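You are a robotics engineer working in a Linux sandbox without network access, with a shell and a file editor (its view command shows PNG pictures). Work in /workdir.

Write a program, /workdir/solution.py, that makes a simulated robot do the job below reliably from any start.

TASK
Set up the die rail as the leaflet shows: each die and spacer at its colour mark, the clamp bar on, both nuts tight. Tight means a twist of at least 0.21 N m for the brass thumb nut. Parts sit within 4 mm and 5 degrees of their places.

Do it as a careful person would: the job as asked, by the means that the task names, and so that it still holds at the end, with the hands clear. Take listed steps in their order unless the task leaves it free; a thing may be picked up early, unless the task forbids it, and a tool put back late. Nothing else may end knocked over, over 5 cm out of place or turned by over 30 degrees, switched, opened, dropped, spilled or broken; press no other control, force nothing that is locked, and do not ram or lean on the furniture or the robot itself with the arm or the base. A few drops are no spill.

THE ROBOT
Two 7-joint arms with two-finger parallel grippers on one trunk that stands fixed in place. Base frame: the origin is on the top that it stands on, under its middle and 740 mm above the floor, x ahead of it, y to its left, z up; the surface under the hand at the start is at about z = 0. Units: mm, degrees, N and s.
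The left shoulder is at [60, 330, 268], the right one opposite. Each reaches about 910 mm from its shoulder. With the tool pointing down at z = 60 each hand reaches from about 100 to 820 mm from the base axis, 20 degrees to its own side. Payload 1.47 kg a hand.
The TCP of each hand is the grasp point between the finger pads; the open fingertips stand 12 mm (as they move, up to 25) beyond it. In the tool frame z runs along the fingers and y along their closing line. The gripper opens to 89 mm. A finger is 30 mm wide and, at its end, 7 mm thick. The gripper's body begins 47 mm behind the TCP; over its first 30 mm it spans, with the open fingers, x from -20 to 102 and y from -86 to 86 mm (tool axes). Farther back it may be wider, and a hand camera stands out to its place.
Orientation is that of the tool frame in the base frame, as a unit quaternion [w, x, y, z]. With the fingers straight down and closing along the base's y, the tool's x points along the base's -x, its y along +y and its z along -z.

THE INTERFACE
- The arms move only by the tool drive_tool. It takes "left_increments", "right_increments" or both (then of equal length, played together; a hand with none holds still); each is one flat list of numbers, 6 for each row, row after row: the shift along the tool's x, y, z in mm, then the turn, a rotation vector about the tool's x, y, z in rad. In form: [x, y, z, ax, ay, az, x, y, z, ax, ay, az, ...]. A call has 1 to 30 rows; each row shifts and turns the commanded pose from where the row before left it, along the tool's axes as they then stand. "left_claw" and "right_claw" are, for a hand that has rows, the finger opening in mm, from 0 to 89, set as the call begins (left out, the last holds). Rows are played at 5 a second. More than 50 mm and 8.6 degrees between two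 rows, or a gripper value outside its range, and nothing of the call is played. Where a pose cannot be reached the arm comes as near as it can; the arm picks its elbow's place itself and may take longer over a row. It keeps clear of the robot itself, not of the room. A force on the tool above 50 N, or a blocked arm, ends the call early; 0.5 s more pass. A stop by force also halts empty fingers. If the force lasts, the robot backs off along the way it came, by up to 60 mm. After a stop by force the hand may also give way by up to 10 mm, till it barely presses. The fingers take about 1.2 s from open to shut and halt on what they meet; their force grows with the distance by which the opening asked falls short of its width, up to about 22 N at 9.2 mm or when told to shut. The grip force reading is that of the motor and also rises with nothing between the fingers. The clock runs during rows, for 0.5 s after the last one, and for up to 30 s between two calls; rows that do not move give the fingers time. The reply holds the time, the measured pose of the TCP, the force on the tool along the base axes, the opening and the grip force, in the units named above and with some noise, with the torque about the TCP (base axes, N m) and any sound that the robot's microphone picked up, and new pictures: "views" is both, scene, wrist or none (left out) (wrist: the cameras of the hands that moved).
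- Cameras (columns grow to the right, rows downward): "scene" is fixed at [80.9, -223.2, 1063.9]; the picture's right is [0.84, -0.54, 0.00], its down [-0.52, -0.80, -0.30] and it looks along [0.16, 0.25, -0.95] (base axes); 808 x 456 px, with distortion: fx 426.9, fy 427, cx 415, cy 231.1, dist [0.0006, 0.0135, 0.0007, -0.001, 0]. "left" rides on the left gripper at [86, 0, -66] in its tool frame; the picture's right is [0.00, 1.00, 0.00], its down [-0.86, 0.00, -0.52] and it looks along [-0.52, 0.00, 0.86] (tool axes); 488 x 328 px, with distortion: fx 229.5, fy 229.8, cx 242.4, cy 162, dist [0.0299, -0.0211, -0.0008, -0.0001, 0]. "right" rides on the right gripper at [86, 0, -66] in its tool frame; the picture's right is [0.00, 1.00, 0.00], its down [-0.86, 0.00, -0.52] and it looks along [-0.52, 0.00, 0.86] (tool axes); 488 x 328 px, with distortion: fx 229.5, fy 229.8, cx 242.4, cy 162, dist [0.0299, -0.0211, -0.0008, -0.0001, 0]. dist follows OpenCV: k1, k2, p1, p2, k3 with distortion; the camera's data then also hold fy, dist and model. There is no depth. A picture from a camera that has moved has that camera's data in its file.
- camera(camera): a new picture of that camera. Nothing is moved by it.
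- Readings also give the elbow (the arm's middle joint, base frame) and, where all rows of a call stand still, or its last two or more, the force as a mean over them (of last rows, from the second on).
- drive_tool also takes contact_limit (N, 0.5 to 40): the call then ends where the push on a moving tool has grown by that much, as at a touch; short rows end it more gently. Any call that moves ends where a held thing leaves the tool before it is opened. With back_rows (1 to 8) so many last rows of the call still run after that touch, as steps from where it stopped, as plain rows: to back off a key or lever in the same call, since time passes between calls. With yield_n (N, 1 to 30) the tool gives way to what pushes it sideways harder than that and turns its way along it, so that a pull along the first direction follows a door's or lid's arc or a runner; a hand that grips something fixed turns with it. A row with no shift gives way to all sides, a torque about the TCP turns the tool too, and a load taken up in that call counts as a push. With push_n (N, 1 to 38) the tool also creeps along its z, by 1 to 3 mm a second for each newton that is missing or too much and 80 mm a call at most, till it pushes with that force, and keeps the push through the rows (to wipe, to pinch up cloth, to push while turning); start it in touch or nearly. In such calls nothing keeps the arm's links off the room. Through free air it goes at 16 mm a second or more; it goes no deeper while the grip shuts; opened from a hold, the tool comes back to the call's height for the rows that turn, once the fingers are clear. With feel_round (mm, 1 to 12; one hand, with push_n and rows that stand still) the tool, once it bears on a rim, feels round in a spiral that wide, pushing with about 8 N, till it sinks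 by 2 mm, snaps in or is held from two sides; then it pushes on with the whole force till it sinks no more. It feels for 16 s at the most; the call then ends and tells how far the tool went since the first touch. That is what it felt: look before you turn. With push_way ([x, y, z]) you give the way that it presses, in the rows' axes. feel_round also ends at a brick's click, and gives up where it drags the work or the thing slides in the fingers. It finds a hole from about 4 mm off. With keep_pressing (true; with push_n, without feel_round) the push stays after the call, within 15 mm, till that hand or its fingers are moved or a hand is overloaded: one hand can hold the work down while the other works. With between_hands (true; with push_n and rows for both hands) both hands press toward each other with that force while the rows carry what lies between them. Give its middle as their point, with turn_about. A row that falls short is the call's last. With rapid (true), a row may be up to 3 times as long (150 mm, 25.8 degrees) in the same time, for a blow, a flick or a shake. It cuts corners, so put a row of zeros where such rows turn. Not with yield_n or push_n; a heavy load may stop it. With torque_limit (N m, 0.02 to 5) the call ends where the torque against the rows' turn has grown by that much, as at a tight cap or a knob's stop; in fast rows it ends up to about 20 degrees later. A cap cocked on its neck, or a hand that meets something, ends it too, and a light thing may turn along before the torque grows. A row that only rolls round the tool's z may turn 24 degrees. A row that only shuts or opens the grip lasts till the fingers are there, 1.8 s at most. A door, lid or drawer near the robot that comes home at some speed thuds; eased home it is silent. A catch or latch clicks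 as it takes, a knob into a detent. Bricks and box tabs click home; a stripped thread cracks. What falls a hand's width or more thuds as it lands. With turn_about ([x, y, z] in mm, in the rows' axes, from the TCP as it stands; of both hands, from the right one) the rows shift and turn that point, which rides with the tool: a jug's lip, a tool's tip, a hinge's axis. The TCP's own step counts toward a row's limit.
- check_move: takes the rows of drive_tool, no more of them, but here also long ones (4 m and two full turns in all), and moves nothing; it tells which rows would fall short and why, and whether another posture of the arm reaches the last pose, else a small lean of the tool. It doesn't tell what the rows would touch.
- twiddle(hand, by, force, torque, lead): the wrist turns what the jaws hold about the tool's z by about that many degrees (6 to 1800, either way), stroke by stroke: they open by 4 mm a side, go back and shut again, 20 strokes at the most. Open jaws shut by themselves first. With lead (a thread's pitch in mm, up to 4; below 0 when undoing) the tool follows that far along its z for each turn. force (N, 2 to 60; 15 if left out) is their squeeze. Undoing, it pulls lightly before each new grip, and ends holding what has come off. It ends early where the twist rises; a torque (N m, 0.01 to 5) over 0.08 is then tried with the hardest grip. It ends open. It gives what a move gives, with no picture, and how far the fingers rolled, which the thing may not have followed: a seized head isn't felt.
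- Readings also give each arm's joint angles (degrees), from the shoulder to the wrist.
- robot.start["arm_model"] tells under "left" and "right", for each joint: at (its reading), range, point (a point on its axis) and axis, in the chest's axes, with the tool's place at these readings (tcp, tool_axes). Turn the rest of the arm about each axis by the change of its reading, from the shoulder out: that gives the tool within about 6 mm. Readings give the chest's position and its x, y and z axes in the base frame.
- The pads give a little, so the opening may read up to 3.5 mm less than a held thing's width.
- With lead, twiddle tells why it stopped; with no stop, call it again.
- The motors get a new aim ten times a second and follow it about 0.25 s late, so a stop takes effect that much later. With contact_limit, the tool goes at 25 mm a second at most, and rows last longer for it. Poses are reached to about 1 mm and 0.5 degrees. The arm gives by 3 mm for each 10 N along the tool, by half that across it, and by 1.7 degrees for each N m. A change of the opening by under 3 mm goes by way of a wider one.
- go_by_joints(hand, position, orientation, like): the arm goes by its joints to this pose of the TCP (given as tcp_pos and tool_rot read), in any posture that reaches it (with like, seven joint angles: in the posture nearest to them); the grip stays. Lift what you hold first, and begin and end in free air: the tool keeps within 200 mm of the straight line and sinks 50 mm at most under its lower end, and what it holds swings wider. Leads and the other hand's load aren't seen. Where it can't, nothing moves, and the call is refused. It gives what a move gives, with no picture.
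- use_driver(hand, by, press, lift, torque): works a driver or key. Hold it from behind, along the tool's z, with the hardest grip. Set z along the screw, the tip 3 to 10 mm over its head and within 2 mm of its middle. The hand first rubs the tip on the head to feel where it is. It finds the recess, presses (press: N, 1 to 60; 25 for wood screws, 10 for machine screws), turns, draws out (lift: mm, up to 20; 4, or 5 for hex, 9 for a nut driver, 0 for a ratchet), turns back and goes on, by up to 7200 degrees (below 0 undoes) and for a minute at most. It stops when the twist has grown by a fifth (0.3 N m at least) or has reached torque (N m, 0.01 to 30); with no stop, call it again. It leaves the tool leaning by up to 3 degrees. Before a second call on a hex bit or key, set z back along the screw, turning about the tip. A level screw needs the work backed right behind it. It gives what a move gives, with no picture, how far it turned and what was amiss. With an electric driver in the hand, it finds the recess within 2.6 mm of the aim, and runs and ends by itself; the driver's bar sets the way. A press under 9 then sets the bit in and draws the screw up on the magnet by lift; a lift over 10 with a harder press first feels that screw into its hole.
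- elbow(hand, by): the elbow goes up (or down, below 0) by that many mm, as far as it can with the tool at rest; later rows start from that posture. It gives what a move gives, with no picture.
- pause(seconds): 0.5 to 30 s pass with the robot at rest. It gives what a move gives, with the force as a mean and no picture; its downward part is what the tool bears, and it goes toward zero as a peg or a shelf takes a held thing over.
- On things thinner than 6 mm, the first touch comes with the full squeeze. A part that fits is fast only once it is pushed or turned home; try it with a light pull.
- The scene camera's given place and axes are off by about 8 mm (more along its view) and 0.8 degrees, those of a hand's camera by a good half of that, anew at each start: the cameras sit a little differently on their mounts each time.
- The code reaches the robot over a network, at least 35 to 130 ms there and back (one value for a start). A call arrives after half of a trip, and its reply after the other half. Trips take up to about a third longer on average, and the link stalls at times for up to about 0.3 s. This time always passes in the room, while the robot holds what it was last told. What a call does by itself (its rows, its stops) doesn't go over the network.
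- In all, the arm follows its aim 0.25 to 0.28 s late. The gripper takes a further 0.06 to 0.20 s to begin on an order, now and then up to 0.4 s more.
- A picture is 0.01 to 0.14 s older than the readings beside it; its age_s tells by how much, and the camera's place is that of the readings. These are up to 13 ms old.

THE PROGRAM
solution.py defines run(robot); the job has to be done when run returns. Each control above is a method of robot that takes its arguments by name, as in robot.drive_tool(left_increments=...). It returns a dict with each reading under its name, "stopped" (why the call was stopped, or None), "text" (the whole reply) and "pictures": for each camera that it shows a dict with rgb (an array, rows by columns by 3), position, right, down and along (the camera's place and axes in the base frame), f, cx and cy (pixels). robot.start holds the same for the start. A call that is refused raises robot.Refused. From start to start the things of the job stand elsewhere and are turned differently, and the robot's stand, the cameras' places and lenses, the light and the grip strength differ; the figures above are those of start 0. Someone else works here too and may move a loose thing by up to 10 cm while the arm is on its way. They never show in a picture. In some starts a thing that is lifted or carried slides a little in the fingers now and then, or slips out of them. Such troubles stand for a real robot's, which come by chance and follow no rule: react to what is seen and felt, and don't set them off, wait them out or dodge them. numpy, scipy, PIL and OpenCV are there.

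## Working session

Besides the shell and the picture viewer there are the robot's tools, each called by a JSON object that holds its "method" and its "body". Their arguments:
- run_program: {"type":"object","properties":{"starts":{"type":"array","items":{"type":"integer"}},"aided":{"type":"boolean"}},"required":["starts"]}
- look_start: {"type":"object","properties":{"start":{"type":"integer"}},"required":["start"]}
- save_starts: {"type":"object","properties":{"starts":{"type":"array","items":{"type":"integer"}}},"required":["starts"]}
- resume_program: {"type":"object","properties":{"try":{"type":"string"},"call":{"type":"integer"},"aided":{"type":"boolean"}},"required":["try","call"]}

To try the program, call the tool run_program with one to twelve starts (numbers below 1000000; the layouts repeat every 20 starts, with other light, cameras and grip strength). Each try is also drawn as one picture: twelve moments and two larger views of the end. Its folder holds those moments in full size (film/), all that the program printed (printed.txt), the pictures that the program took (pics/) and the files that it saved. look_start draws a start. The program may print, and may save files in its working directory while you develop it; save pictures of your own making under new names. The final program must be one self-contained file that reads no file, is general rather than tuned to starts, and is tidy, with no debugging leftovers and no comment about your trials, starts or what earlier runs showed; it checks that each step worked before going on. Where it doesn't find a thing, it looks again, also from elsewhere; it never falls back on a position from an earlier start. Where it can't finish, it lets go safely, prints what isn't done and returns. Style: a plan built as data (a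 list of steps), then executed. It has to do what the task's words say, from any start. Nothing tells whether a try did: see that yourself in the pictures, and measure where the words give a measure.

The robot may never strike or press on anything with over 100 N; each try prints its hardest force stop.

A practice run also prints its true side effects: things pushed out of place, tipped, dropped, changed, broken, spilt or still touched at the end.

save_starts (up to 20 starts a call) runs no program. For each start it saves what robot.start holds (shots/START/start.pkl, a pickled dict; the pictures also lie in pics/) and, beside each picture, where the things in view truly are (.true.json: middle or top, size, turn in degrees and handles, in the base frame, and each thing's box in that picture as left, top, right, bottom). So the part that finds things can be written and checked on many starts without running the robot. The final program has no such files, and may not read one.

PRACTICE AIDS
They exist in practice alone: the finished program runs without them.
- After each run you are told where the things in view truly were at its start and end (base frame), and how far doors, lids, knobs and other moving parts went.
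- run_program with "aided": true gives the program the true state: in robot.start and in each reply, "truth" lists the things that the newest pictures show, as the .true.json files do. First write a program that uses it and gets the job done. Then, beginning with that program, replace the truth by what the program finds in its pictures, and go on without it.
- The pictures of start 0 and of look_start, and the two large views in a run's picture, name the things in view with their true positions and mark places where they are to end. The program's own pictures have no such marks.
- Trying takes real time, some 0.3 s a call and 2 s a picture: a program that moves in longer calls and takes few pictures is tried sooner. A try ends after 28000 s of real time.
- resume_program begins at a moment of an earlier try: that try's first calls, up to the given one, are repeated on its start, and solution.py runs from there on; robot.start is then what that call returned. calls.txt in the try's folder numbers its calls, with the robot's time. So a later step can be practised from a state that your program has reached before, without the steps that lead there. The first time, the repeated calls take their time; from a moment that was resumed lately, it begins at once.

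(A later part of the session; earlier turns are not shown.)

```bash
cd /workdir; cat src/b_arms.py src/c_motion.py
```

```text
# ---------------------------------------------------------------- arms

MOUNT = frame(np.transpose([(0, 1, 0), (-0.8559, 0, -0.5172), (-0.5172, 0, 0.8559)]), (86.4, 0, -66.1))
DOWN = turn(Y, 180)
WIDE, PAD, PAD_LENGTH = 89, 15.5, 41.0
JOINT_MARGINS = np.array([8, 8, 8, 3, 8, 8, 8])
POSTURES = np.array([(0, 0, 0, 110, 0, 70, 0), (-25, 0, 35, 110, 0, 70, 0), (25, 0, -35, 110, 0, 70, 0),
                     (-45, 10, 70, 110, 0, 70, 0), (45, 10, -70, 110, 0, 70, 0)], float)


def fingertip(opening):
    """How far the fingertips stand beyond the TCP; the fingers swing on links 55 mm long."""
    return np.sqrt(55 ** 2 - (opening / 2 - 9) ** 2) - 30


@lru_cache(None)
def gripper(opening):
    """The hand in the tool frame, at a whole number of mm of opening."""
    y, z = opening / 2, fingertip(opening)
    knee_y, knee_z = np.interp(opening, (24, WIDE), (64, 86)), np.interp(opening, (24, WIDE), (-42, -64))
    fingers, links = [], []
    for s in (-1, 1):
        fingers += [box(-PAD, PAD, s * y, s * (y + 7), z - PAD_LENGTH, z, "any"),
                    box(-9, 9, s * (y + 7), s * (y + 12.5), z - PAD_LENGTH, z - 8, "any")]
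        links.append(Solid([(s * (y + 2), z - 40), (s * (y + 19), z - 40), (s * knee_y, knee_z + 5),
                            (s * knee_y, knee_z - 10), (s * 40, -100), (s * 10, -60)], -13, 13, "any", 0))
    body = [Solid([(-22, -47), (22, -47), (38, -85), (38, -150), (-38, -150), (-38, -85)], -52, 52, "any", 1),
            box(-56, -38, -16, 16, -122, -84, "any"), peg(0, 0, 52, -185, -150, "any", 8),
            Solid([(38, -100), (84, -60), (104, -66), (112, -90), (92, -112), (38, -135)], -22, 22, "any", 1)]
    shape = Shape(fingers + links + body, 16.0)
    shape.cloud = np.vstack([solid.cloud(6.0 if solid in fingers else 16.0) for solid in shape.solids])
    return shape


def aiming(target, yaw, pitch, distance):
    """Tool poses from which the hand's camera has the target in the middle of its picture."""
    camera = turn(Z, yaw) @ turn(Y, -np.asarray(pitch)) @ DOWN @ frame(MOUNT[:3, :3])
    return shift(target) @ camera @ shift(-np.asarray(distance, float)[..., None] * Z) @ inv(MOUNT)


class Chain:
    """The joints of one arm, described at their zero readings, with balls that enclose its links."""

    def __init__(self, model, chest):
        self.limits = np.transpose(model["range"])
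        self.axes, self.points = unit(np.array(model["axis"]) @ chest[:3, :3].T), apply(chest, np.array(model["point"]))
        back = self.links(-np.array(model["at"]))
        self.axes = np.einsum("jab,jb->ja", back[:, :3, :3], self.axes)
        self.points = apply(back, self.points[:, None])[:, 0]
        axes = Rotation.from_matrix(np.transpose(model["tool_axes"])).as_matrix()
        self.tip = back[-1] @ chest @ frame(axes, model["tcp"])
        shoulder, elbow, wrist, flange = self.points[[1, 3, 5, 6]]
        balls = ([(1, centre, 75) for centre in np.linspace(shoulder, self.points[2], 5)]
                 + [(3, centre, 70) for centre in np.linspace(elbow, wrist, 6)]
                 + [(5, flange - drop * self.tip[:3, 2], 50) for drop in (50, 90, 120)])
        self.ball_links, self.ball_centres, self.radii = map(np.array, zip(*balls))

    def links(self, joints):
        axes = spin(joints[..., None] * self.axes)
        poses = frame(axes, self.points - (axes @ self.points[..., None])[..., 0])
        for i in range(1, 7):
            poses[..., i, :, :] = poses[..., i - 1, :, :] @ poses[..., i, :, :]
        return poses

    def tool(self, joints):
        return self.links(joints)[..., -1, :, :] @ self.tip

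    def balls(self, joints):
        return apply(self.links(joints)[..., self.ball_links, :, :], self.ball_centres[:, None])[..., 0, :]

    def solve(self, goals, seeds, rounds=25):
        """Joint angles for each goal near its seed, and whether they reach it well inside the limits."""
        joints = np.array(np.broadcast_to(seeds, (len(goals), 7)))
        stiffness = np.array([1, 1, 0.1, 1, 1, 1, 1])
        for _ in range(rounds):
            links = self.links(joints)
            tool = links[:, -1] @ self.tip
            error = np.c_[goals[:, :3, 3] - tool[:, :3, 3], 3.5 * twist(goals @ inv(tool))]
            if abs(error).max() < 0.05:
                break
            axes = (links[..., :3, :3] @ self.axes[..., None])[..., 0]
            levers = tool[:, None, :3, 3] - apply(links, self.points[:, None])[:, :, 0]
            rates = np.concatenate([np.radians(np.cross(axes, levers)), 3.5 * axes], -1) * stiffness[:, None]
            step = stiffness * (rates @ np.linalg.solve(rates.mT @ rates + 0.1 * np.eye(6), error[..., None]))[..., 0]
            joints += step * np.minimum(1, 25 / (abs(step).max(1, keepdims=True) + 1e-9))
        inside = ((joints > self.limits[0] + JOINT_MARGINS) & (joints < self.limits[1] - JOINT_MARGINS)).all(1)
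        folded_onto_foot = (joints[:, 3] > 169) & (joints[:, 1] < -75)
        return joints, inside & ~folded_onto_foot & (norm(error, axis=1) < 1)

    def postures(self, goals):
        """Joint angles in several postures for each goal, plainest first, and which of them are valid."""
        seeds = np.tile(POSTURES, (len(goals), 1))
        goals = np.repeat(goals, len(POSTURES), 0)
        away = goals[:, :3, 3] - 200 * goals[:, :3, 2] - self.points[0]
        seeds[:, 0] += self.axes[0, 2] * np.degrees(np.arctan2(away[:, 1], away[:, 0]))
        seeds[:, 6] = twist(inv(self.tool(seeds)) @ goals)[:, 2] * np.sign(self.axes[6] @ self.tip[:3, 2])
        joints, valid = self.solve(goals, (self.solve(goals, seeds)[0] + 180) % 360 - 180, rounds=2)
        return joints.reshape(-1, len(POSTURES), 7), valid.reshape(-1, len(POSTURES))


class Arm:
    """One arm's controls and readings."""

    def __init__(self, robot, side):
        self.robot, self.side = robot, side
        start = robot.start
        self.chain = Chain(start["arm_model"][side], frame(np.transpose(start["chest axes"]), start["chest position"]))
        self.reading = start
        self.aim = self.pose
        self.claw = WIDE
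        outward = np.sign(self.chain.points[0, 1])
        self.rest_pose = shift(350, 630 * outward, 320) @ turn(Z, -130 * outward) @ DOWN
        self.rest_joints = self.chain.postures(self.rest_pose[None])[0][0, 0]
        self.mount = MOUNT
        self.load, self.hold, self.width = None, None, 0    # the held thing, its pose in the tool frame, its width

    def read(self, name):
        return np.array(self.reading[f"{self.side}_{name}"], float)

    @property
    def pose(self):
        return frame(Rotation.from_quat(self.read("tool_rot"), scalar_first=True).as_matrix(), self.read("tcp_pos"))

    @property
    def joints(self):
        return self.read("joint angles")

    @property
    def opening(self):
        return float(self.read("grip_width"))

    def call(self, control, **arguments):
        """Run a control that may move the arm, and tell why it was stopped, if it was."""
        try:
            self.reading = getattr(self.robot, control)(**arguments)
        except self.robot.Refused as refusal:
            raise Trouble(f"{control} was refused: {refusal}") from None
        if self.load and self.opening < self.width - 6:
            raise Trouble(f"the {self.load.name} slipped out of the fingers")
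        return self.reading["stopped"]

    def drive(self, rows, claw=None, **options):
        if claw is not None:
            self.claw = options[f"{self.side}_claw"] = float(np.clip(claw, 0, WIDE))
        stopped = self.call("drive_tool", **{f"{self.side}_increments": np.ravel(rows).tolist()}, **options)
        if stopped or "push_n" in options:
            self.aim = self.pose
        return stopped

    def rows(self, start, goal, step):
        """Equal rows along the straight line between two poses."""
        move = inv(start) @ goal
        angles = twist(move)
        count = int(np.clip(np.ceil(max(norm(move[:3, 3]) / step, norm(angles) / 7)), 1, 28))
        return [np.r_[move[:3, 3] @ spin(angles * i / count), np.radians(angles)] / count for i in range(count)]

    def glide(self, goal, step=25.0, **options):
        """Go along a straight line; after a touch, the aim lies on that line, as far as the tool got."""
        start, steps = self.aim, difference(self.aim, goal)
        self.aim = goal
        stopped = self.drive(self.rows(start, goal, step) + [np.zeros(6)] * 2, **options)
        if stopped and "as was asked" in stopped:
            share = np.clip((self.pose - start)[:3, 3] @ steps[3:] / (steps[3:] @ steps[3:] + 1e-9), 0, 1)
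            self.aim = nudge(start, share * steps, start[:3, 3])
        return stopped

    def move(self, goal, step=25.0, **options):
        if self.glide(goal, step, **options):
            raise Trouble(f"the {self.side} hand met something")
        if norm(difference(self.pose, goal)) > 7:
            self.aim = self.pose
            raise Trouble(f"the {self.side} hand fell short of its goal")

    def may_reach(self, goal):
        """Whether the robot's own model allows a pose; it is asked only about poses near its body."""
        if norm(goal[:2, 3] - grid([60], [-330, 0, 330]), axis=1).min() > 250:
            return True
        move = inv(self.aim) @ goal
        row = np.r_[move[:3, 3], np.radians(twist(move))].tolist()
        return "no clear posture" not in self.robot.check_move(**{f"{self.side}_increments": row})["text"]

    def press(self, force, rows=np.zeros((8, 6)), **options):
        """Creep straight down until the hand pushes with this force."""
        return self.drive(rows, push_n=force, push_way=(-self.aim[2, :3]).tolist(), **options)

    def swing(self, joints, goal):
        stopped = self.call("go_by_joints", hand=self.side, position=goal[:3, 3].tolist(), like=joints.tolist(),
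                            orientation=Rotation.from_matrix(goal[:3, :3]).as_quat(scalar_first=True).tolist())
        self.aim = self.pose if stopped else goal
        if stopped:
            raise Trouble(f"the arm was stopped on its way: {stopped}")

    def set_claw(self, opening):
        self.drive(np.zeros((5, 6)), claw=opening)

    def picture(self):
        self.drive(np.zeros((1, 6)), views="wrist")
        return self.reading["pictures"][self.side]

    def cloud(self):
        """Points on the hand and on what it holds, in the tool frame."""
        hand = gripper(round(max(self.opening, 12))).cloud
        return np.vstack([hand, apply(self.hold, self.load.shape.cloud)]) if self.load else hand
# ---------------------------------------------------------------- motion

class Mover:
    """Moves the arms clear of the things, the table, the robot and each other."""

    def __init__(self, robot):
        self.arms = [Arm(robot, "left"), Arm(robot, "right")]
        self.things = [Thing("trunk", TRUNK, np.eye(4))]

    def other(self, arm):
        return self.arms[arm is self.arms[0]]

    def known(self, *without):
        held = [arm.load for arm in self.arms]
        return [thing for thing in self.things if thing.pose is not None and thing not in held + list(without)]

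    def obstacles(self, *without):
        """The known things, and the space in which the others may stand."""
        spaces = {TALL_THINGS if thing.shape is LEAFLET else LOW_THINGS for thing in self.things if thing.pose is None}
        return self.known(*without) + [Thing("unseen", space, np.eye(4)) for space in spaces]

    def hand_room(self, poses, cloud, *without, cap=25.0):
        """The clearance of points that ride with the tool, at each of its poses."""
        points = apply(poses, cloud)
        return np.minimum(clearance(self.obstacles(*without), points, cap=cap), points[..., 2].min(-1))

    def arm_room(self, arm, joints, cloud, as_is=False):
        """The clearance of the links, and of the hand from the robot. An idle arm counts as parked."""
        other, radii = self.other(arm), arm.chain.radii
        beside = other.joints if as_is or other.load else other.rest_joints
        hand = other.chain.tool(beside)
        things = [Thing("hand", gripper(round(max(other.opening, 12))), hand)]
        things += [replace(other.load, pose=hand @ other.hold)] if other.load else []
        balls, points = arm.chain.balls(joints), apply(arm.chain.tool(joints), cloud[::5])
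        theirs = other.chain.balls(beside)

        def apart(one, one_radii, two, two_radii):
            gaps = norm(one[..., None, :] - two[..., None, :, :], axis=-1)
            return (gaps - np.reshape(one_radii, (-1, 1)) - two_radii).min((-1, -2))

        return np.min([clearance(self.obstacles() + things, balls[..., 2:, :], radii[2:]), clearance(things, points),
                       (balls[..., 2] - radii).min(-1), apart(balls, radii, theirs, radii) - 20,
                       apart(points, 0, theirs, radii), apart(points, 0, balls[..., :9, :], radii[:9] - 10),
                       apart(balls[..., 10:, :], radii[10:], balls[..., :3, :], radii[:3] - 10)], axis=0)

    def reach(self, arm, goals, cloud):
        """The best joint angles for each goal, and their cost, which is infinite where there are none."""
        joints, valid = arm.chain.postures(goals)
        if valid.any():
            valid[valid] = self.arm_room(arm, joints[valid], cloud) > 8
        strain = (abs(joints[..., 2]) / 40 + np.maximum(0, abs(joints[..., 6]) - 140) / 20
                  + np.maximum(0, joints[..., 3] - 160) / 8 + np.maximum(0, 40 - joints[..., 3]) / 10)
        cost = np.where(valid, strain + abs(joints - arm.joints).max(-1) / 300, np.inf)
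        best = np.arange(len(goals)), cost.argmin(1)
        return joints[best], cost[best]

    def sweep_is_clear(self, arm, start, end, cloud, tight):
        """Whether the straight way in the joints is free; it may be narrower near an end that is marked tight."""
        path = np.linspace(start, end, 3 + int(abs(end - start).max() / 3))
        tools = arm.chain.tool(path)
        places = tools[:, :3, 3]
        if (norm(np.cross(places - places[0], unit(places[-1] - places[0])), axis=1).max() > 150
                or places[:, 2].min() < places[[0, -1], 2].min() - 35):
            return False
        for room, wanted in (self.hand_room(tools, cloud), 20), (self.arm_room(arm, path, cloud, as_is=True), 8):
            for i in np.array([0, -1])[list(tight)]:
                wanted = np.minimum(wanted, room[i] - 1.5 + 0.08 * norm(places - places[i], axis=1))
            if (room < wanted).any():
                return False
        return True

    def travel(self, arm, goal, joints):
        """Go to a pose in free air, straight in the joints or by way of higher poses."""
        if not self.other(arm).load and joints is not arm.rest_joints:
            self.park(self.other(arm))
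        cloud = arm.cloud()
        stops = [arm.joints, joints]
        seeds = np.array([arm.joints, joints, (arm.joints + joints) / 2, arm.rest_joints])
        for offset in ((0, 0, 70), (-40, 0, 160), (90, 0, 60)):
            vias, valid = arm.chain.solve(shift(offset) @ arm.chain.tool(seeds), seeds)
            stops += list(vias[valid])
        is_clear = lru_cache(None)(lambda a, b: self.sweep_is_clear(arm, stops[a], stops[b], cloud, (a == 0, b == 1)))
        routes = [list(itertools.pairwise((0, *vias, 1)))
                  for count in range(4) for vias in itertools.permutations(range(2, len(stops)), count)]
        routes.sort(key=lambda route: sum(40 + norm(stops[a] - stops[b]) for a, b in route))
        for route in routes:
            if all(is_clear(a, b) for a, b in route):
                for _, stop in route:
                    arm.swing(stops[stop], goal if stop == 1 else arm.chain.tool(stops[stop]))
                return
        raise Trouble(f"no clear way for the {arm.side} arm")

    def go_to_one(self, arm, goals, costs):
        """Go to the cheapest of these poses that is free and in reach."""
        cloud = arm.cloud()
        order = [i for i in np.argsort(costs) if np.isfinite(costs[i])]
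        for first in range(0, len(order), 16):
            batch = np.array(order[first:first + 16])
            batch = batch[self.hand_room(goals[batch], cloud) > 14]
            if not len(batch):
                continue
            joints, strain = self.reach(arm, goals[batch], cloud)
            for i in np.argsort(costs[batch] + strain)[:min(3, np.isfinite(strain).sum())]:
                try:
                    return self.travel(arm, goals[batch[i]], joints[i])
                except Trouble:
                    continue
        raise Trouble(f"the {arm.side} arm cannot get there")

    def park(self, arm):
        if abs(arm.joints - arm.rest_joints).max() > 10:
            self.travel(arm, arm.rest_pose, arm.rest_joints)
```

```bash
cd /workdir; cat src/d_views.py src/e_match.py
```

```text
# ---------------------------------------------------------------- pictures

# How each material looks next to the mat: clusters of (share, middle, spread) in the logarithms of
# red over green, blue over green and brightness. Upright steel and black faces mirror the mat.
LOOKS = {
    "any": [],
    "mat": [(0.94, (0, 0, 0), (0.024, 0.02, 0.19)), (0.06, (0.02, 0.01, -0.55), (0.035, 0.025, 0.35))],
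    "wood": [(0.7, (0.28, 0.08, 0.66), (0.03, 0.03, 0.22)), (0.3, (0.28, 0.04, -0.17), (0.05, 0.04, 0.3))],
    "rail": [(0.75, (0.23, 0.21, -0.32), (0.025, 0.025, 0.38)), (0.25, (0.13, 0.14, -1.4), (0.1, 0.09, 0.4))],
    "paper": [(1, (0.24, 0.09, 0.36), (0.025, 0.03, 0.42))],
    "steel": [(0.6, (0.25, 0.15, 0.08), (0.028, 0.027, 0.45)), (0.15, (0.25, 0.13, -0.27), (0.08, 0.11, 0.3)),
              (0.25, (0.06, 0.03, -0.56), (0.045, 0.03, 0.22))],
    "black": [(0.4, (0.23, 0.16, -0.46), (0.025, 0.022, 0.25)), (0.6, (0.19, 0.1, -1.18), (0.075, 0.04, 0.28))],
    "brass": [(0.65, (0.45, -0.76, -0.03), (0.05, 0.16, 0.33)), (0.2, (0.28, -0.73, -0.77), (0.09, 0.32, 0.25)),
              (0.15, (0.27, -0.37, 0.74), (0.06, 0.18, 0.2))],
    "blue": [(0.6, (-0.15, 0.63, -0.53), (0.1, 0.06, 0.36)), (0.4, (0.03, 0.5, -0.33), (0.07, 0.07, 0.34))],
    "white": [(1, (0.23, 0.1, 0.35), (0.025, 0.03, 0.37))],
    "red": [(0.5, (1.13, 0.06, -0.68), (0.17, 0.04, 0.28)), (0.5, (0.92, 0.1, -0.06), (0.2, 0.035, 0.3))],
    "green": [(0.55, (-0.32, -0.27, -0.33), (0.09, 0.06, 0.37)), (0.45, (-0.57, -0.42, -0.8), (0.09, 0.05, 0.25))],
    "yellow": [(0.6, (0.43, -1.0, -0.52), (0.04, 0.21, 0.27)), (0.4, (0.39, -0.59, 0.07), (0.04, 0.16, 0.33))],
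    "purple": [(0.6, (0.69, 0.78, -0.3), (0.08, 0.09, 0.35)), (0.4, (0.52, 0.57, -0.2), (0.08, 0.1, 0.33))]}
MATERIALS = list(LOOKS)
TINTS = np.arange(-1, 1.7, 0.015), np.arange(-1.7, 1.2, 0.015), np.arange(-2.6, 1.6, 0.12)
LINK = Shape([peg(0, 0, 62, -55, 55, "any", 8)], 50.0)


@lru_cache(None)
def likeness_table(material):
    """For all the TINTS, the logarithm of their likelihood on this material, in twelfths."""
    density = np.full([len(axis) for axis in TINTS], 0.02, np.float32)
    for share, middle, spread in LOOKS[material]:
        bells = [np.float32(np.exp(-0.5 * ((axis - m) / s) ** 2) / (2.507 * s))
                 for axis, m, s in zip(TINTS, middle, spread)]
        density += share * np.einsum("i,j,k->ijk", *bells)
    return np.int8(np.round(12 * np.log(density))).ravel()


def sample(image, pixels, method=cv2.INTER_LINEAR):
    """An image's values at a table of pixels; zero outside."""
    return cv2.remap(image, np.asarray(pixels, np.float32), None, method)


class View:
    """A picture of a hand's camera, free of distortion, and where the robot stood when it was taken."""

    def __init__(self, arm, other):
        picture = arm.picture()
        axes = Rotation.from_matrix(np.transpose([picture["right"], picture["down"], picture["along"]])).as_matrix()
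        self.arm, self.tool = arm, frame(axes @ MOUNT[:3, :3].T, arm.pose[:3, 3])
        self.lens = np.array([[picture["f"], 0, picture["cx"]], [0, picture["fy"], picture["cy"]], [0, 0, 1]])
        self.size = picture["rgb"].shape[1::-1]
        maps = cv2.initUndistortRectifyMap(self.lens, np.array(picture["dist"]), None, self.lens, self.size, cv2.CV_32F)
        self.rgb = cv2.remap(np.asarray(picture["rgb"], np.uint8), *maps, cv2.INTER_CUBIC, None, cv2.BORDER_REPLICATE)
        self.robot = [Thing("hand", gripper(round(max(each.opening, 12))), pose)
                      for each, pose in ((arm, self.tool), (other, other.pose))]
        self.robot += [Thing("link", LINK, shift(centre))
                       for each in (arm, other) for centre in each.chain.balls(each.joints)]

    @property
    def pose(self):
        return self.tool @ self.arm.mount

    @property
    def eye(self):
        return self.pose[:3, 3]

    @property
    def projection(self):
        return self.lens @ inv(self.pose)[:3]

    def project(self, points):
        """The pixels and depths of points."""
        seen = apply(self.projection, points)
        return seen[..., :2] / np.maximum(seen[..., 2:], 1), seen[..., 2]

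    def rays(self, pixels):
        return np.c_[pixels, np.ones(len(pixels))] @ (self.pose[:3, :3] @ inv(self.lens)).T

    def on_level(self, pixels, height):
        rays = self.rays(pixels)
        return self.eye + rays * ((height - self.eye[2]) / np.minimum(rays[:, 2:], -1e-3))

    def frames(self, points, border=0):
        pixels, depth = self.project(points)
        return (depth > 20) & (pixels > border).all(-1) & (pixels < np.subtract(self.size, border)).all(-1)

    def render(self, things):
        """The depth of the robot and the things, grown a little, and their materials at half size."""
        rows, columns = self.size[1] // 2, self.size[0] // 2
        rays = self.rays(2 * grid(range(rows), range(columns))[:, ::-1] + 0.5).reshape(rows, columns, 3)
        depth, material = np.full((rows, columns), 9999, np.float32), np.zeros((rows, columns), np.uint8)
        for thing in self.robot + things:
            projection, eye = self.projection @ thing.pose, apply(inv(thing.pose), self.eye)
            for solid in thing.shape.solids:
                corners = apply(projection, solid.corners)
                pixels = corners[:, :2] / np.maximum(corners[:, 2:], 1) / 2
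                (left, top), (right, bottom) = np.clip([pixels.min(0) - 1, pixels.max(0) + 2], 0, (columns, rows))
                window = np.s_[int(top):int(bottom), int(left):int(right)]
                if corners[:, 2].max() > 20 and depth[window].size:
                    hit = solid.cast(eye, rays[window].reshape(-1, 3) @ thing.pose[:3, :3]).reshape(depth[window].shape)
                    material[window][hit < depth[window]] = MATERIALS.index(solid.material)
                    depth[window] = np.minimum(depth[window], hit)
        depth = cv2.resize(cv2.erode(depth, None), self.size, interpolation=cv2.INTER_NEAREST)
        depth[:3] = depth[-3:] = depth[:, :3] = depth[:, -3:] = 0
        return depth, material

    def shows(self, points, depth):
        pixels, far = self.project(points)
        return (far > 20) & (far < sample(depth, pixels[None], cv2.INTER_NEAREST)[0] + 2)

    @cached_property
    def tints(self):
        """Each pixel's colour next to the mat's, as its index among the TINTS."""
        pixels = self.rgb[::4, ::4].reshape(-1, 3).astype(np.float32)
        red, green, blue = pixels.T
        mat = pixels[(green > 1.06 * red) & (green > 1.03 * blue) & (green > 50)]
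        mat = np.median(mat, axis=0) if len(mat) > 200 else np.float32([85, 108, 91])
        logs = cv2.log(self.rgb.astype(np.float32) + 8) - np.log(mat + 8)
        tints = cv2.split(cv2.transform(logs, np.array([[1, -1, 0], [0, -1, 1], [1 / 3, 1 / 3, 1 / 3]])))
        cells = [np.searchsorted((axis[1:] + axis[:-1]) / 2, tint) for axis, tint in zip(TINTS, tints)]
        return np.int32(np.ravel_multi_index(cells, [len(axis) for axis in TINTS]))

    def likeness(self, material):
        """The logarithm of each pixel's likelihood if it shows this material."""
        return likeness_table(material)[self.tints] / np.float32(12)

    def grain(self):
        """For each pixel, how clearly an edge runs there, times the cosine and sine of twice its direction."""
        image = cv2.GaussianBlur(np.sqrt(self.rgb.astype(np.float32)), (0, 0), 0.7)
        across, down = (cv2.Sobel(image, -1, *order) for order in ((1, 0), (0, 1)))
        xx, yy, xy = (cv2.transform(product, np.ones((1, 3))) for product in (across ** 2, down ** 2, across * down))
        return cv2.merge([(yy - xx) / (xx + yy + 8), -2 * xy / (xx + yy + 8)])

    def blobs(self, colour):
        """The middles of the patches of a strong colour, in pixels."""
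        hue, saturation, value = cv2.split(cv2.cvtColor(self.rgb, cv2.COLOR_RGB2HSV))
        middle, spread = {"blue": (222, 20), "red": (358, 15), "yellow": (48, 13), "purple": (285, 24)}[colour]
        mask = (abs((2.0 * hue - middle + 180) % 360 - 180) < spread) & (saturation > 85) & (value > 45)
        outlines = cv2.findContours(mask.astype(np.uint8), cv2.RETR_EXTERNAL, cv2.CHAIN_APPROX_SIMPLE)[0]
        moments = [cv2.moments(cv2.convexHull(outline)) for outline in outlines]
        return np.array([(m["m10"] / m["m00"], m["m01"] / m["m00"]) for m in moments if m["m00"] > 25]).reshape(-1, 2)

    def nearest_edges(self, pixels, normals, reach):
        """How far along each normal the best edge lies, and how strong it is."""
        image = cv2.GaussianBlur(self.rgb.astype(np.float32), (0, 0), 0.5)
        offsets = np.arange(-reach - 1, reach + 1.01, 0.25)
        lines = pixels[:, None] + offsets[:, None] * normals[:, None]
        along = (normals[:, ::-1] * (1, -1))[:, None]
        profiles = sum(sample(image, lines + side * along, cv2.INTER_CUBIC) for side in (-1, 0, 1)) / 3
        slopes, offsets = norm(profiles[:, 4:] - profiles[:, :-4], axis=2), offsets[3:-3]
        before, here, after = slopes[:, :-2], slopes[:, 1:-1], slopes[:, 2:]
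        merit = np.where((here >= after) & (here > before), here * np.exp(-0.5 * (offsets / reach) ** 2), 0)
        best = np.arange(len(pixels)), merit.argmax(1)
        between = (before - after)[best] / np.minimum((before - 2 * here + after)[best], -1e-6)
        return offsets[best[1]] + 0.125 * between.clip(-1, 1), np.where(merit[best] > 0, here[best], 0)


def fit_edges(views, shape, depths, place, slack, reaches=(2.5, 2, 1.5)):
    """The steps for which place(steps, view) lays the shape's edges on those in the pictures."""
    steps = np.zeros(len(slack))
    for reach in reaches:
        matches = []
        for view, depth in zip(views, depths):
            pose = place(steps, view)
            seen = shape.seen_edges(apply(inv(pose), view.eye)) & view.shows(apply(pose, shape.outline[0]), depth)
            if seen.any():
                points, ways, lengths = (shape.outline[i][seen] for i in (0, 1, 4))
                pixels = view.project(apply(pose, points))[0]
                along = view.project(apply(pose, points + ways * lengths[:, None]))[0] - pixels
                normals = unit(along[:, ::-1] * (1, -1))
                offsets, strengths = view.nearest_edges(pixels, normals, reach)
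                weights = np.sqrt(np.clip((strengths - 3) / 22, 0, 1) * np.minimum(1, norm(along, axis=1) / 4))
                found = pixels + offsets[:, None] * normals
                if reach <= 2:
                    across = abs(found @ normals.T - (pixels * normals).sum(1))
                    beside = abs(found @ unit(along).T - (pixels * unit(along)).sum(1)) < 0.5 * norm(along, axis=1) + 1
                    rivals = beside & (abs(normals @ normals.T) > 0.9) & (across < abs(offsets)[:, None] - 0.2)
                    weights[rivals.any(1)] = 0
                matches.append((view, points, found, normals * weights[:, None]))

        def misfit(trial):
            return np.concatenate([0.3 * trial / slack] + [
                ((view.project(apply(place(trial, view), points))[0] - pixels) * normals).sum(1)
                for view, points, pixels, normals in matches])

        steps = least_squares(misfit, steps, loss="cauchy", f_scale=0.2 * reach, max_nfev=8).x
    return steps


def slide(pose, steps, pivot):
    """The pose turned about the vertical by steps[0] and shifted along the table by steps[1:3]."""
    return nudge(pose, np.array([0, 0, *steps[:3], 0]), pivot)


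STRONG_MARKS = {colour: np.array([x, MARK_Y, SEAT]) for (colour, _), x in zip(ROW, MARKS)
                if colour in ("blue", "red", "yellow", "purple")}


def find_rail(views):
    """The rail's rough pose from its row of colour marks, or None."""
    spots = [{colour: view.on_level(view.blobs(colour), SEAT) for colour in STRONG_MARKS} for view in views]
    best, most = None, 2.0
    for seen, (one, two) in itertools.product(spots, itertools.combinations(STRONG_MARKS, 2)):
        for start, end in itertools.product(seen[one], seen[two]):
            if abs(norm(end - start) / norm(STRONG_MARKS[two] - STRONG_MARKS[one]) - 1) > 0.08:
                continue
            pose = (shift((start + end) / 2) @ turn(Z, np.degrees(np.arctan2(*(end - start)[1::-1])))
                    @ shift(-(STRONG_MARKS[one] + STRONG_MARKS[two]) / 2))
            hits = np.array([[norm(each[colour] - apply(pose, mark), axis=1).min(initial=99)
                              for colour, mark in STRONG_MARKS.items()] for each in spots])
            support = np.exp(-(hits / 22) ** 2).sum()
            if support > most and (hits < 10).all(1).any():
                best, most = pose, support
    return best


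def calibrate(views, arms, rail, others):
    """Find how each camera sits on its mount, and the rail's exact pose, from pictures of the rail."""
    slack = np.r_[3, 30, 30, np.tile([0.7, 0.7, 0.7, 5, 5, 5], len(arms))]

    def mount(steps, arm):
        own = steps[3:].reshape(-1, 6)[arms.index(arm)]
        return arm.mount @ frame(spin(own[:3]), own[3:])

    def place(steps, view):
        return view.pose @ inv(view.tool @ mount(steps, view.arm)) @ slide(rail.pose, steps, rail.middle)

    def accept(steps):
        rail.pose = slide(rail.pose, steps, rail.middle)
        for arm in arms:
            arm.mount = mount(steps, arm)

    matches = []
    for view in views:
        depth = view.render(others)[0]
        for colour, mark in STRONG_MARKS.items():
            blobs, half = view.blobs(colour), dict(ROW)[colour] / 2
            gaps = norm(view.on_level(blobs, SEAT) - apply(rail.pose, mark), axis=1)
            whole = view.shows(apply(rail.pose, mark + grid([-half - 6, 0, half + 6], [-15, 15], [0])), depth).all()
            if whole and gaps.min(initial=99) < 30:
                matches.append((view, mark, blobs[gaps.argmin()]))

    def misfit(steps):
        return np.concatenate([0.5 * steps / slack] + [
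            view.project(apply(place(steps, view), mark))[0] - blob for view, mark, blob in matches])

    steps = least_squares(misfit, np.zeros(len(slack)), loss="soft_l1", f_scale=0.7).x
    errors = norm(misfit(steps)[len(slack):].reshape(-1, 2), axis=1)
    for arm in arms:
        if sum(view.arm is arm and error < 2 for (view, *_), error in zip(matches, errors)) < 7:
            raise Trouble(f"the {arm.side} camera has seen too few of the rail's marks")
    accept(steps)
    accept(fit_edges(views, RAIL, [view.render(others)[0] for view in views], place, slack, (2.5, 2, 1.5, 1.5)))


def find_table(views):
    """The table's top, from where the pictures show the mat."""
    points = np.vstack([view.on_level(4 * np.argwhere(cv2.erode(
        np.uint8(view.likeness("mat")[::4, ::4] > 3), None))[:, ::-1], 0) for view in views])
    cells = np.unique(np.round(points[norm(points, axis=1) < 1300, :2] / 10), axis=0) * 10
    bounds = []
    for values in cells.T:
        levels, counts = np.unique(values, return_counts=True)
        bounds += list(levels[counts >= 12][[0, -1]] + (-5, 5))
    return Shape([box(*bounds, -200, -8, "mat")], 500.0)
# ---------------------------------------------------------------- matching shapes

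class Evidence:
    """What some pictures say about the poses of one shape, with the other things standing where they are."""

    def __init__(self, views, shape, others):
        self.views, self.shape, self.others = views, shape, others
        materials, self.layer = np.unique(shape.skin[3], return_inverse=True)
        self.sharp, self.blurred = [], {}
        for view in views:
            depth, behind = view.render(others)
            usual = np.full(depth.shape, -9, np.float32)
            for index in np.unique(behind):
                where = cv2.resize(cv2.dilate(np.uint8(behind == index), None), view.size)
                usual = np.where(where, np.maximum(usual, view.likeness(MATERIALS[index])), usual)
            unclear = np.isin(behind, [MATERIALS.index("any"), MATERIALS.index("paper")])
            trust = cv2.resize(np.float32(1 - unclear), view.size)
            odds = [np.tanh((view.likeness(name) - usual) / 4) * trust * (name != "any") for name in materials]
            odds = [np.minimum(each, 3 * each) if shape is LEAFLET else each for each in odds]
            self.sharp.append((depth, np.vstack(odds).astype(np.float32), view.grain()))

    def maps(self, blur):
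        """Each view's depth, the odds for the shape's materials, and edges, blurred by so many pixels."""
        if blur not in self.blurred:
            self.blurred = {blur: [(depth, cv2.GaussianBlur(odds, (0, 0), blur),
                                    cv2.GaussianBlur(grain, (0, 0), blur) * (0.6 + 0.4 * blur))
                                   for depth, odds, grain in self.sharp]}
        return self.blurred[blur]

    def terms(self, poses, blur, count):
        """For each pose: the area in view, how much of it has the right colours, and the length of matching edges."""
        shape, shuffle = self.shape, np.random.default_rng(0).permutation
        skin, rim = shuffle(len(shape.skin[0]))[:count], shuffle(len(shape.outline[0]))[:count]
        points, normals, areas = (np.float32(part[skin]) for part in shape.skin[:3])
        areas *= np.where(np.isin(shape.skin[3][skin], list(dict(ROW))), 2.5, 1)
        pieces, ways, lengths = (np.float32(shape.outline[i][rim]) for i in (0, 1, 4))
        skin_shows, rim_shows = shape.sights[0][:, skin], shape.sights[1][:, rim]
        middles = apply(poses, shape.middle)
        result = np.zeros((3, len(poses)))
        for view, (depth, odds, grain) in zip(self.views, self.maps(blur)):
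            framed = np.flatnonzero(view.frames(middles, -0.8 * shape.radius))
            for rows in np.array_split(framed, 1 + len(framed) * count // 60000) if len(framed) else ():
                lens = np.float32(view.projection @ poses[rows]).transpose(1, 0, 2)
                eyes = np.float32(np.einsum("nab,na->nb", poses[rows, :3, :3], view.eye - poses[rows, :3, 3]))
                sector = ((eyes - shape.middle) @ DIRECTIONS.T).argmax(1)

                def look_up(places):
                    u, v, z = lens[..., :3] @ places.T + lens[..., 3:]
                    z = np.maximum(z, 20)
                    u, v = u / z, v / z
                    return u, v, z, cv2.remap(depth, u, v, cv2.INTER_NEAREST) + 3 > z

                u, v, z, free = look_up(points)
                facing = np.maximum(eyes @ normals.T - (points * normals).sum(1), 0)
                weight = facing * areas * (free & skin_shows[sector]) * (4e4 / (z * z * z))
                votes = cv2.remap(odds, u, v + np.float32(self.layer[skin] * len(depth)), cv2.INTER_LINEAR)
                result[:2, rows] += weight.sum(1), (weight * votes).sum(1)

                u, v, z, free = look_up(pieces)
                du, dv, dz = lens[..., :3] @ ways.T
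                du, dv = du - u * dz, dv - v * dz
                edges = cv2.remap(grain, u, v, cv2.INTER_LINEAR)
                along = ((du * du - dv * dv) * edges[..., 0] + 2 * du * dv * edges[..., 1]) / (np.hypot(du, dv) + 1)
                result[2, rows] += (along * lengths * (free & rim_shows[sector]) * (175 / (z * z))).sum(1)
        return result * np.array([[len(shape.skin[0]) / len(skin)]] * 2 + [[len(shape.outline[0]) / len(rim)]])

    def score(self, poses, blur=0.7, count=400):
        _, colours, edges = self.terms(poses, blur, count)
        sunk = np.maximum(0, -1 - apply(poses, self.shape.corners)[..., 2].min(-1))
        return (colours + 3 * edges) * np.exp(-sunk / 25)

    def merit(self, poses):
        """The score, lessened where the shape would hang in the air or reach into another thing."""
        points = apply(poses, self.shape.cloud)
        gap = np.minimum(clearance(self.others, points), points[..., 2].min(-1))
        return self.score(poses) * (1 - 0.03 * np.clip(abs(gap) - 2, 0, 5))

    def agreement(self, poses, blur=0.7, count=600):
        """The mean vote on what shows of the shape, from -1 to 1; near 0 if little of it shows."""
        area, colours, _ = self.terms(poses, blur, count)
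        return colours / (area + 0.03 * self.shape.skin[2].sum())

    def weighted(self, poses, blur=0.7, count=400):
        """A score for comparing far places, which does not favour the ones that fill more of the pictures."""
        area, colours, edges = self.terms(poses, blur, count)
        return (colours + 3 * edges) / np.sqrt(area + 100) * (colours / (area + 100)).clip(0)

    def best(self, poses, scores, keep, apart):
        """The best poses that differ from each other by so many mm or degrees."""
        chosen = []
        middles = apply(poses, self.shape.middle)
        while len(chosen) < keep and np.isfinite(scores.max()):
            chosen.append(scores.argmax())
            agree = np.einsum("nab,tab->nt", poses[:, :3, :3], (poses[chosen[-1]] @ self.shape.twins)[:, :3, :3]).max(1)
            scores[(norm(middles - middles[chosen[-1]], axis=1) < apart[0])
                   & (agree > 1 + 2 * np.cos(np.radians(apart[1])) - 1e-6)] = -np.inf
        return poses[chosen]

    def climb(self, poses, spread, blurs=(2, 2, 2, 1.2, 1.2, 1.2, 0.7, 0.7), basis=np.eye(6), count=150):
        """Improve each pose by ever smaller random steps; returns the poses, best first, and their scores."""
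        random = np.random.default_rng(1)
        for i, blur in enumerate(blurs):
            steps = random.normal(size=(len(poses), 48, len(basis))) @ basis * spread * 0.72 ** i
            steps[:, 0] = 0
            middles = apply(poses, self.shape.middle)
            trials = nudge(poses[:, None], steps, middles[:, None])
            ranks = np.argsort(-self.score(trials.reshape(-1, 4, 4), blur, count).reshape(len(poses), -1))[:, :5]
            poses = nudge(poses, np.array([0.4, 0.25, 0.15, 0.12, 0.08]) @ np.take_along_axis(
                steps, ranks[..., None], 1), middles)
        scores = self.score(poses)
        return poses[np.argsort(-scores)], np.sort(scores)[::-1]

    def polish(self, pose, basis=np.eye(6)):
        pivot = apply(pose, self.shape.middle)
        steps = fit_edges(self.views, self.shape, [depth for depth, *_ in self.sharp],
                          lambda trial, _: nudge(pose, trial @ basis, pivot), np.full(len(basis), 2.0))
        return nudge(pose, steps @ basis, pivot)


ON_TABLE = np.eye(6)[2:5]       # the steps that leave a thing standing as it does


def spread_out(attitudes, places, yaws):
    return (shift(places)[:, None, None] @ turn(Z, yaws)[:, None] @ attitudes).reshape(-1, 4, 4)


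def find_large(evidence, places, yaws):
    """The pose of a large thing that stands upright near one of these places."""
    poses = spread_out(evidence.shape.rests[:1], places, yaws)
    poses = poses[np.argsort(-evidence.score(poses, 4, 30))[:2500]]
    poses = evidence.best(poses, evidence.weighted(poses, 4, 200), 6, (40, 10))
    basis = np.eye(6)[2:] if evidence.shape is BAR else ON_TABLE
    for blurs in (4, 4, 4), (2, 2, 2, 1.2, 1.2, 1.2, 0.7, 0.7):
        poses = evidence.climb(poses, np.array([0, 0, 2.5, 8, 8, 4]), blurs, basis, 300)[0]
        poses = evidence.best(poses, evidence.weighted(poses), 2, (5, 2))
    return evidence.polish(poses[0], basis)


def find_place(evidence, places):
    """The likeliest middle of a small part, among these places."""
    shape = evidence.shape
    poses = np.vstack([spread_out(shape.rests[[0]], places, [0, 45, 90, 135]),
                       spread_out(shape.rests[[2]], places, [0, 90])])
    poses = evidence.best(poses, evidence.score(poses, 3, 36), 6, (45, 180))
    poses = evidence.climb(poses, np.array([15, 15, 15, 4, 4, 4]), count=80)[0]
    return apply(poses[evidence.weighted(poses).argmax()], shape.middle)


def find_attitude(evidence, middle, reaches=(7, 4)):
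    """The pose and merit of a small part, resting on the table or in any attitude, its middle near a point."""
    shape, spread = evidence.shape, np.array([7, 7, 7, 3, 3, 3])
    places = middle * (1, 1, 0) + grid(range(-10, 11, 5), range(-10, 11, 5), [0])
    resting = [spread_out(rest[None], places, np.arange(0, 360, 15)) for rest in shape.rests]
    resting = np.vstack([evidence.best(poses, evidence.score(poses, 2, 80), 3, (30, 25)) for poses in resting])
    found = resting = evidence.climb(resting, spread, basis=ON_TABLE)[0]
    tilts = grid([0, 34, 68, 103, 140, 180], [0] if shape is NUT else [0, -35, 35, 70])
    attitudes = turn(Y, tilts[:, 1]) @ turn(X, tilts[:, 0]) @ shift(-shape.middle)
    for i, reach in enumerate(reaches):
        places = middle + reach * np.vstack([np.zeros(3), np.eye(3), -np.eye(3)])
        poses = spread_out(attitudes, places, np.arange(7 * i, 360, 15))
        poses = evidence.best(poses, evidence.score(poses, 2, 80), 10, (30, 25))
        found = np.vstack([found, evidence.climb(poses, spread)[0]])
        middle = apply(found[evidence.merit(found).argmax()], shape.middle)
    poses = evidence.best(found, evidence.merit(found), 5, (2, 6))
    poses = np.vstack([resting[:1], evidence.climb(poses, spread / 2, (1.2, 1.2, 0.7, 0.7, 0.7), count=300)[0]])
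    merits = evidence.merit(poses)
    return poses[merits.argmax()], merits.max()


def settled(shape, pose):
    """The pose set exactly upright if it nearly is; a nut shows its lean less clearly than the other things."""
    if lean(pose) > (9 if shape is NUT else 2.5):
        return pose
    return nudge(pose, np.r_[unit(np.cross(pose[:3, 2], Z)) * lean(pose), 0, 0, 0], apply(pose, shape.middle))
```

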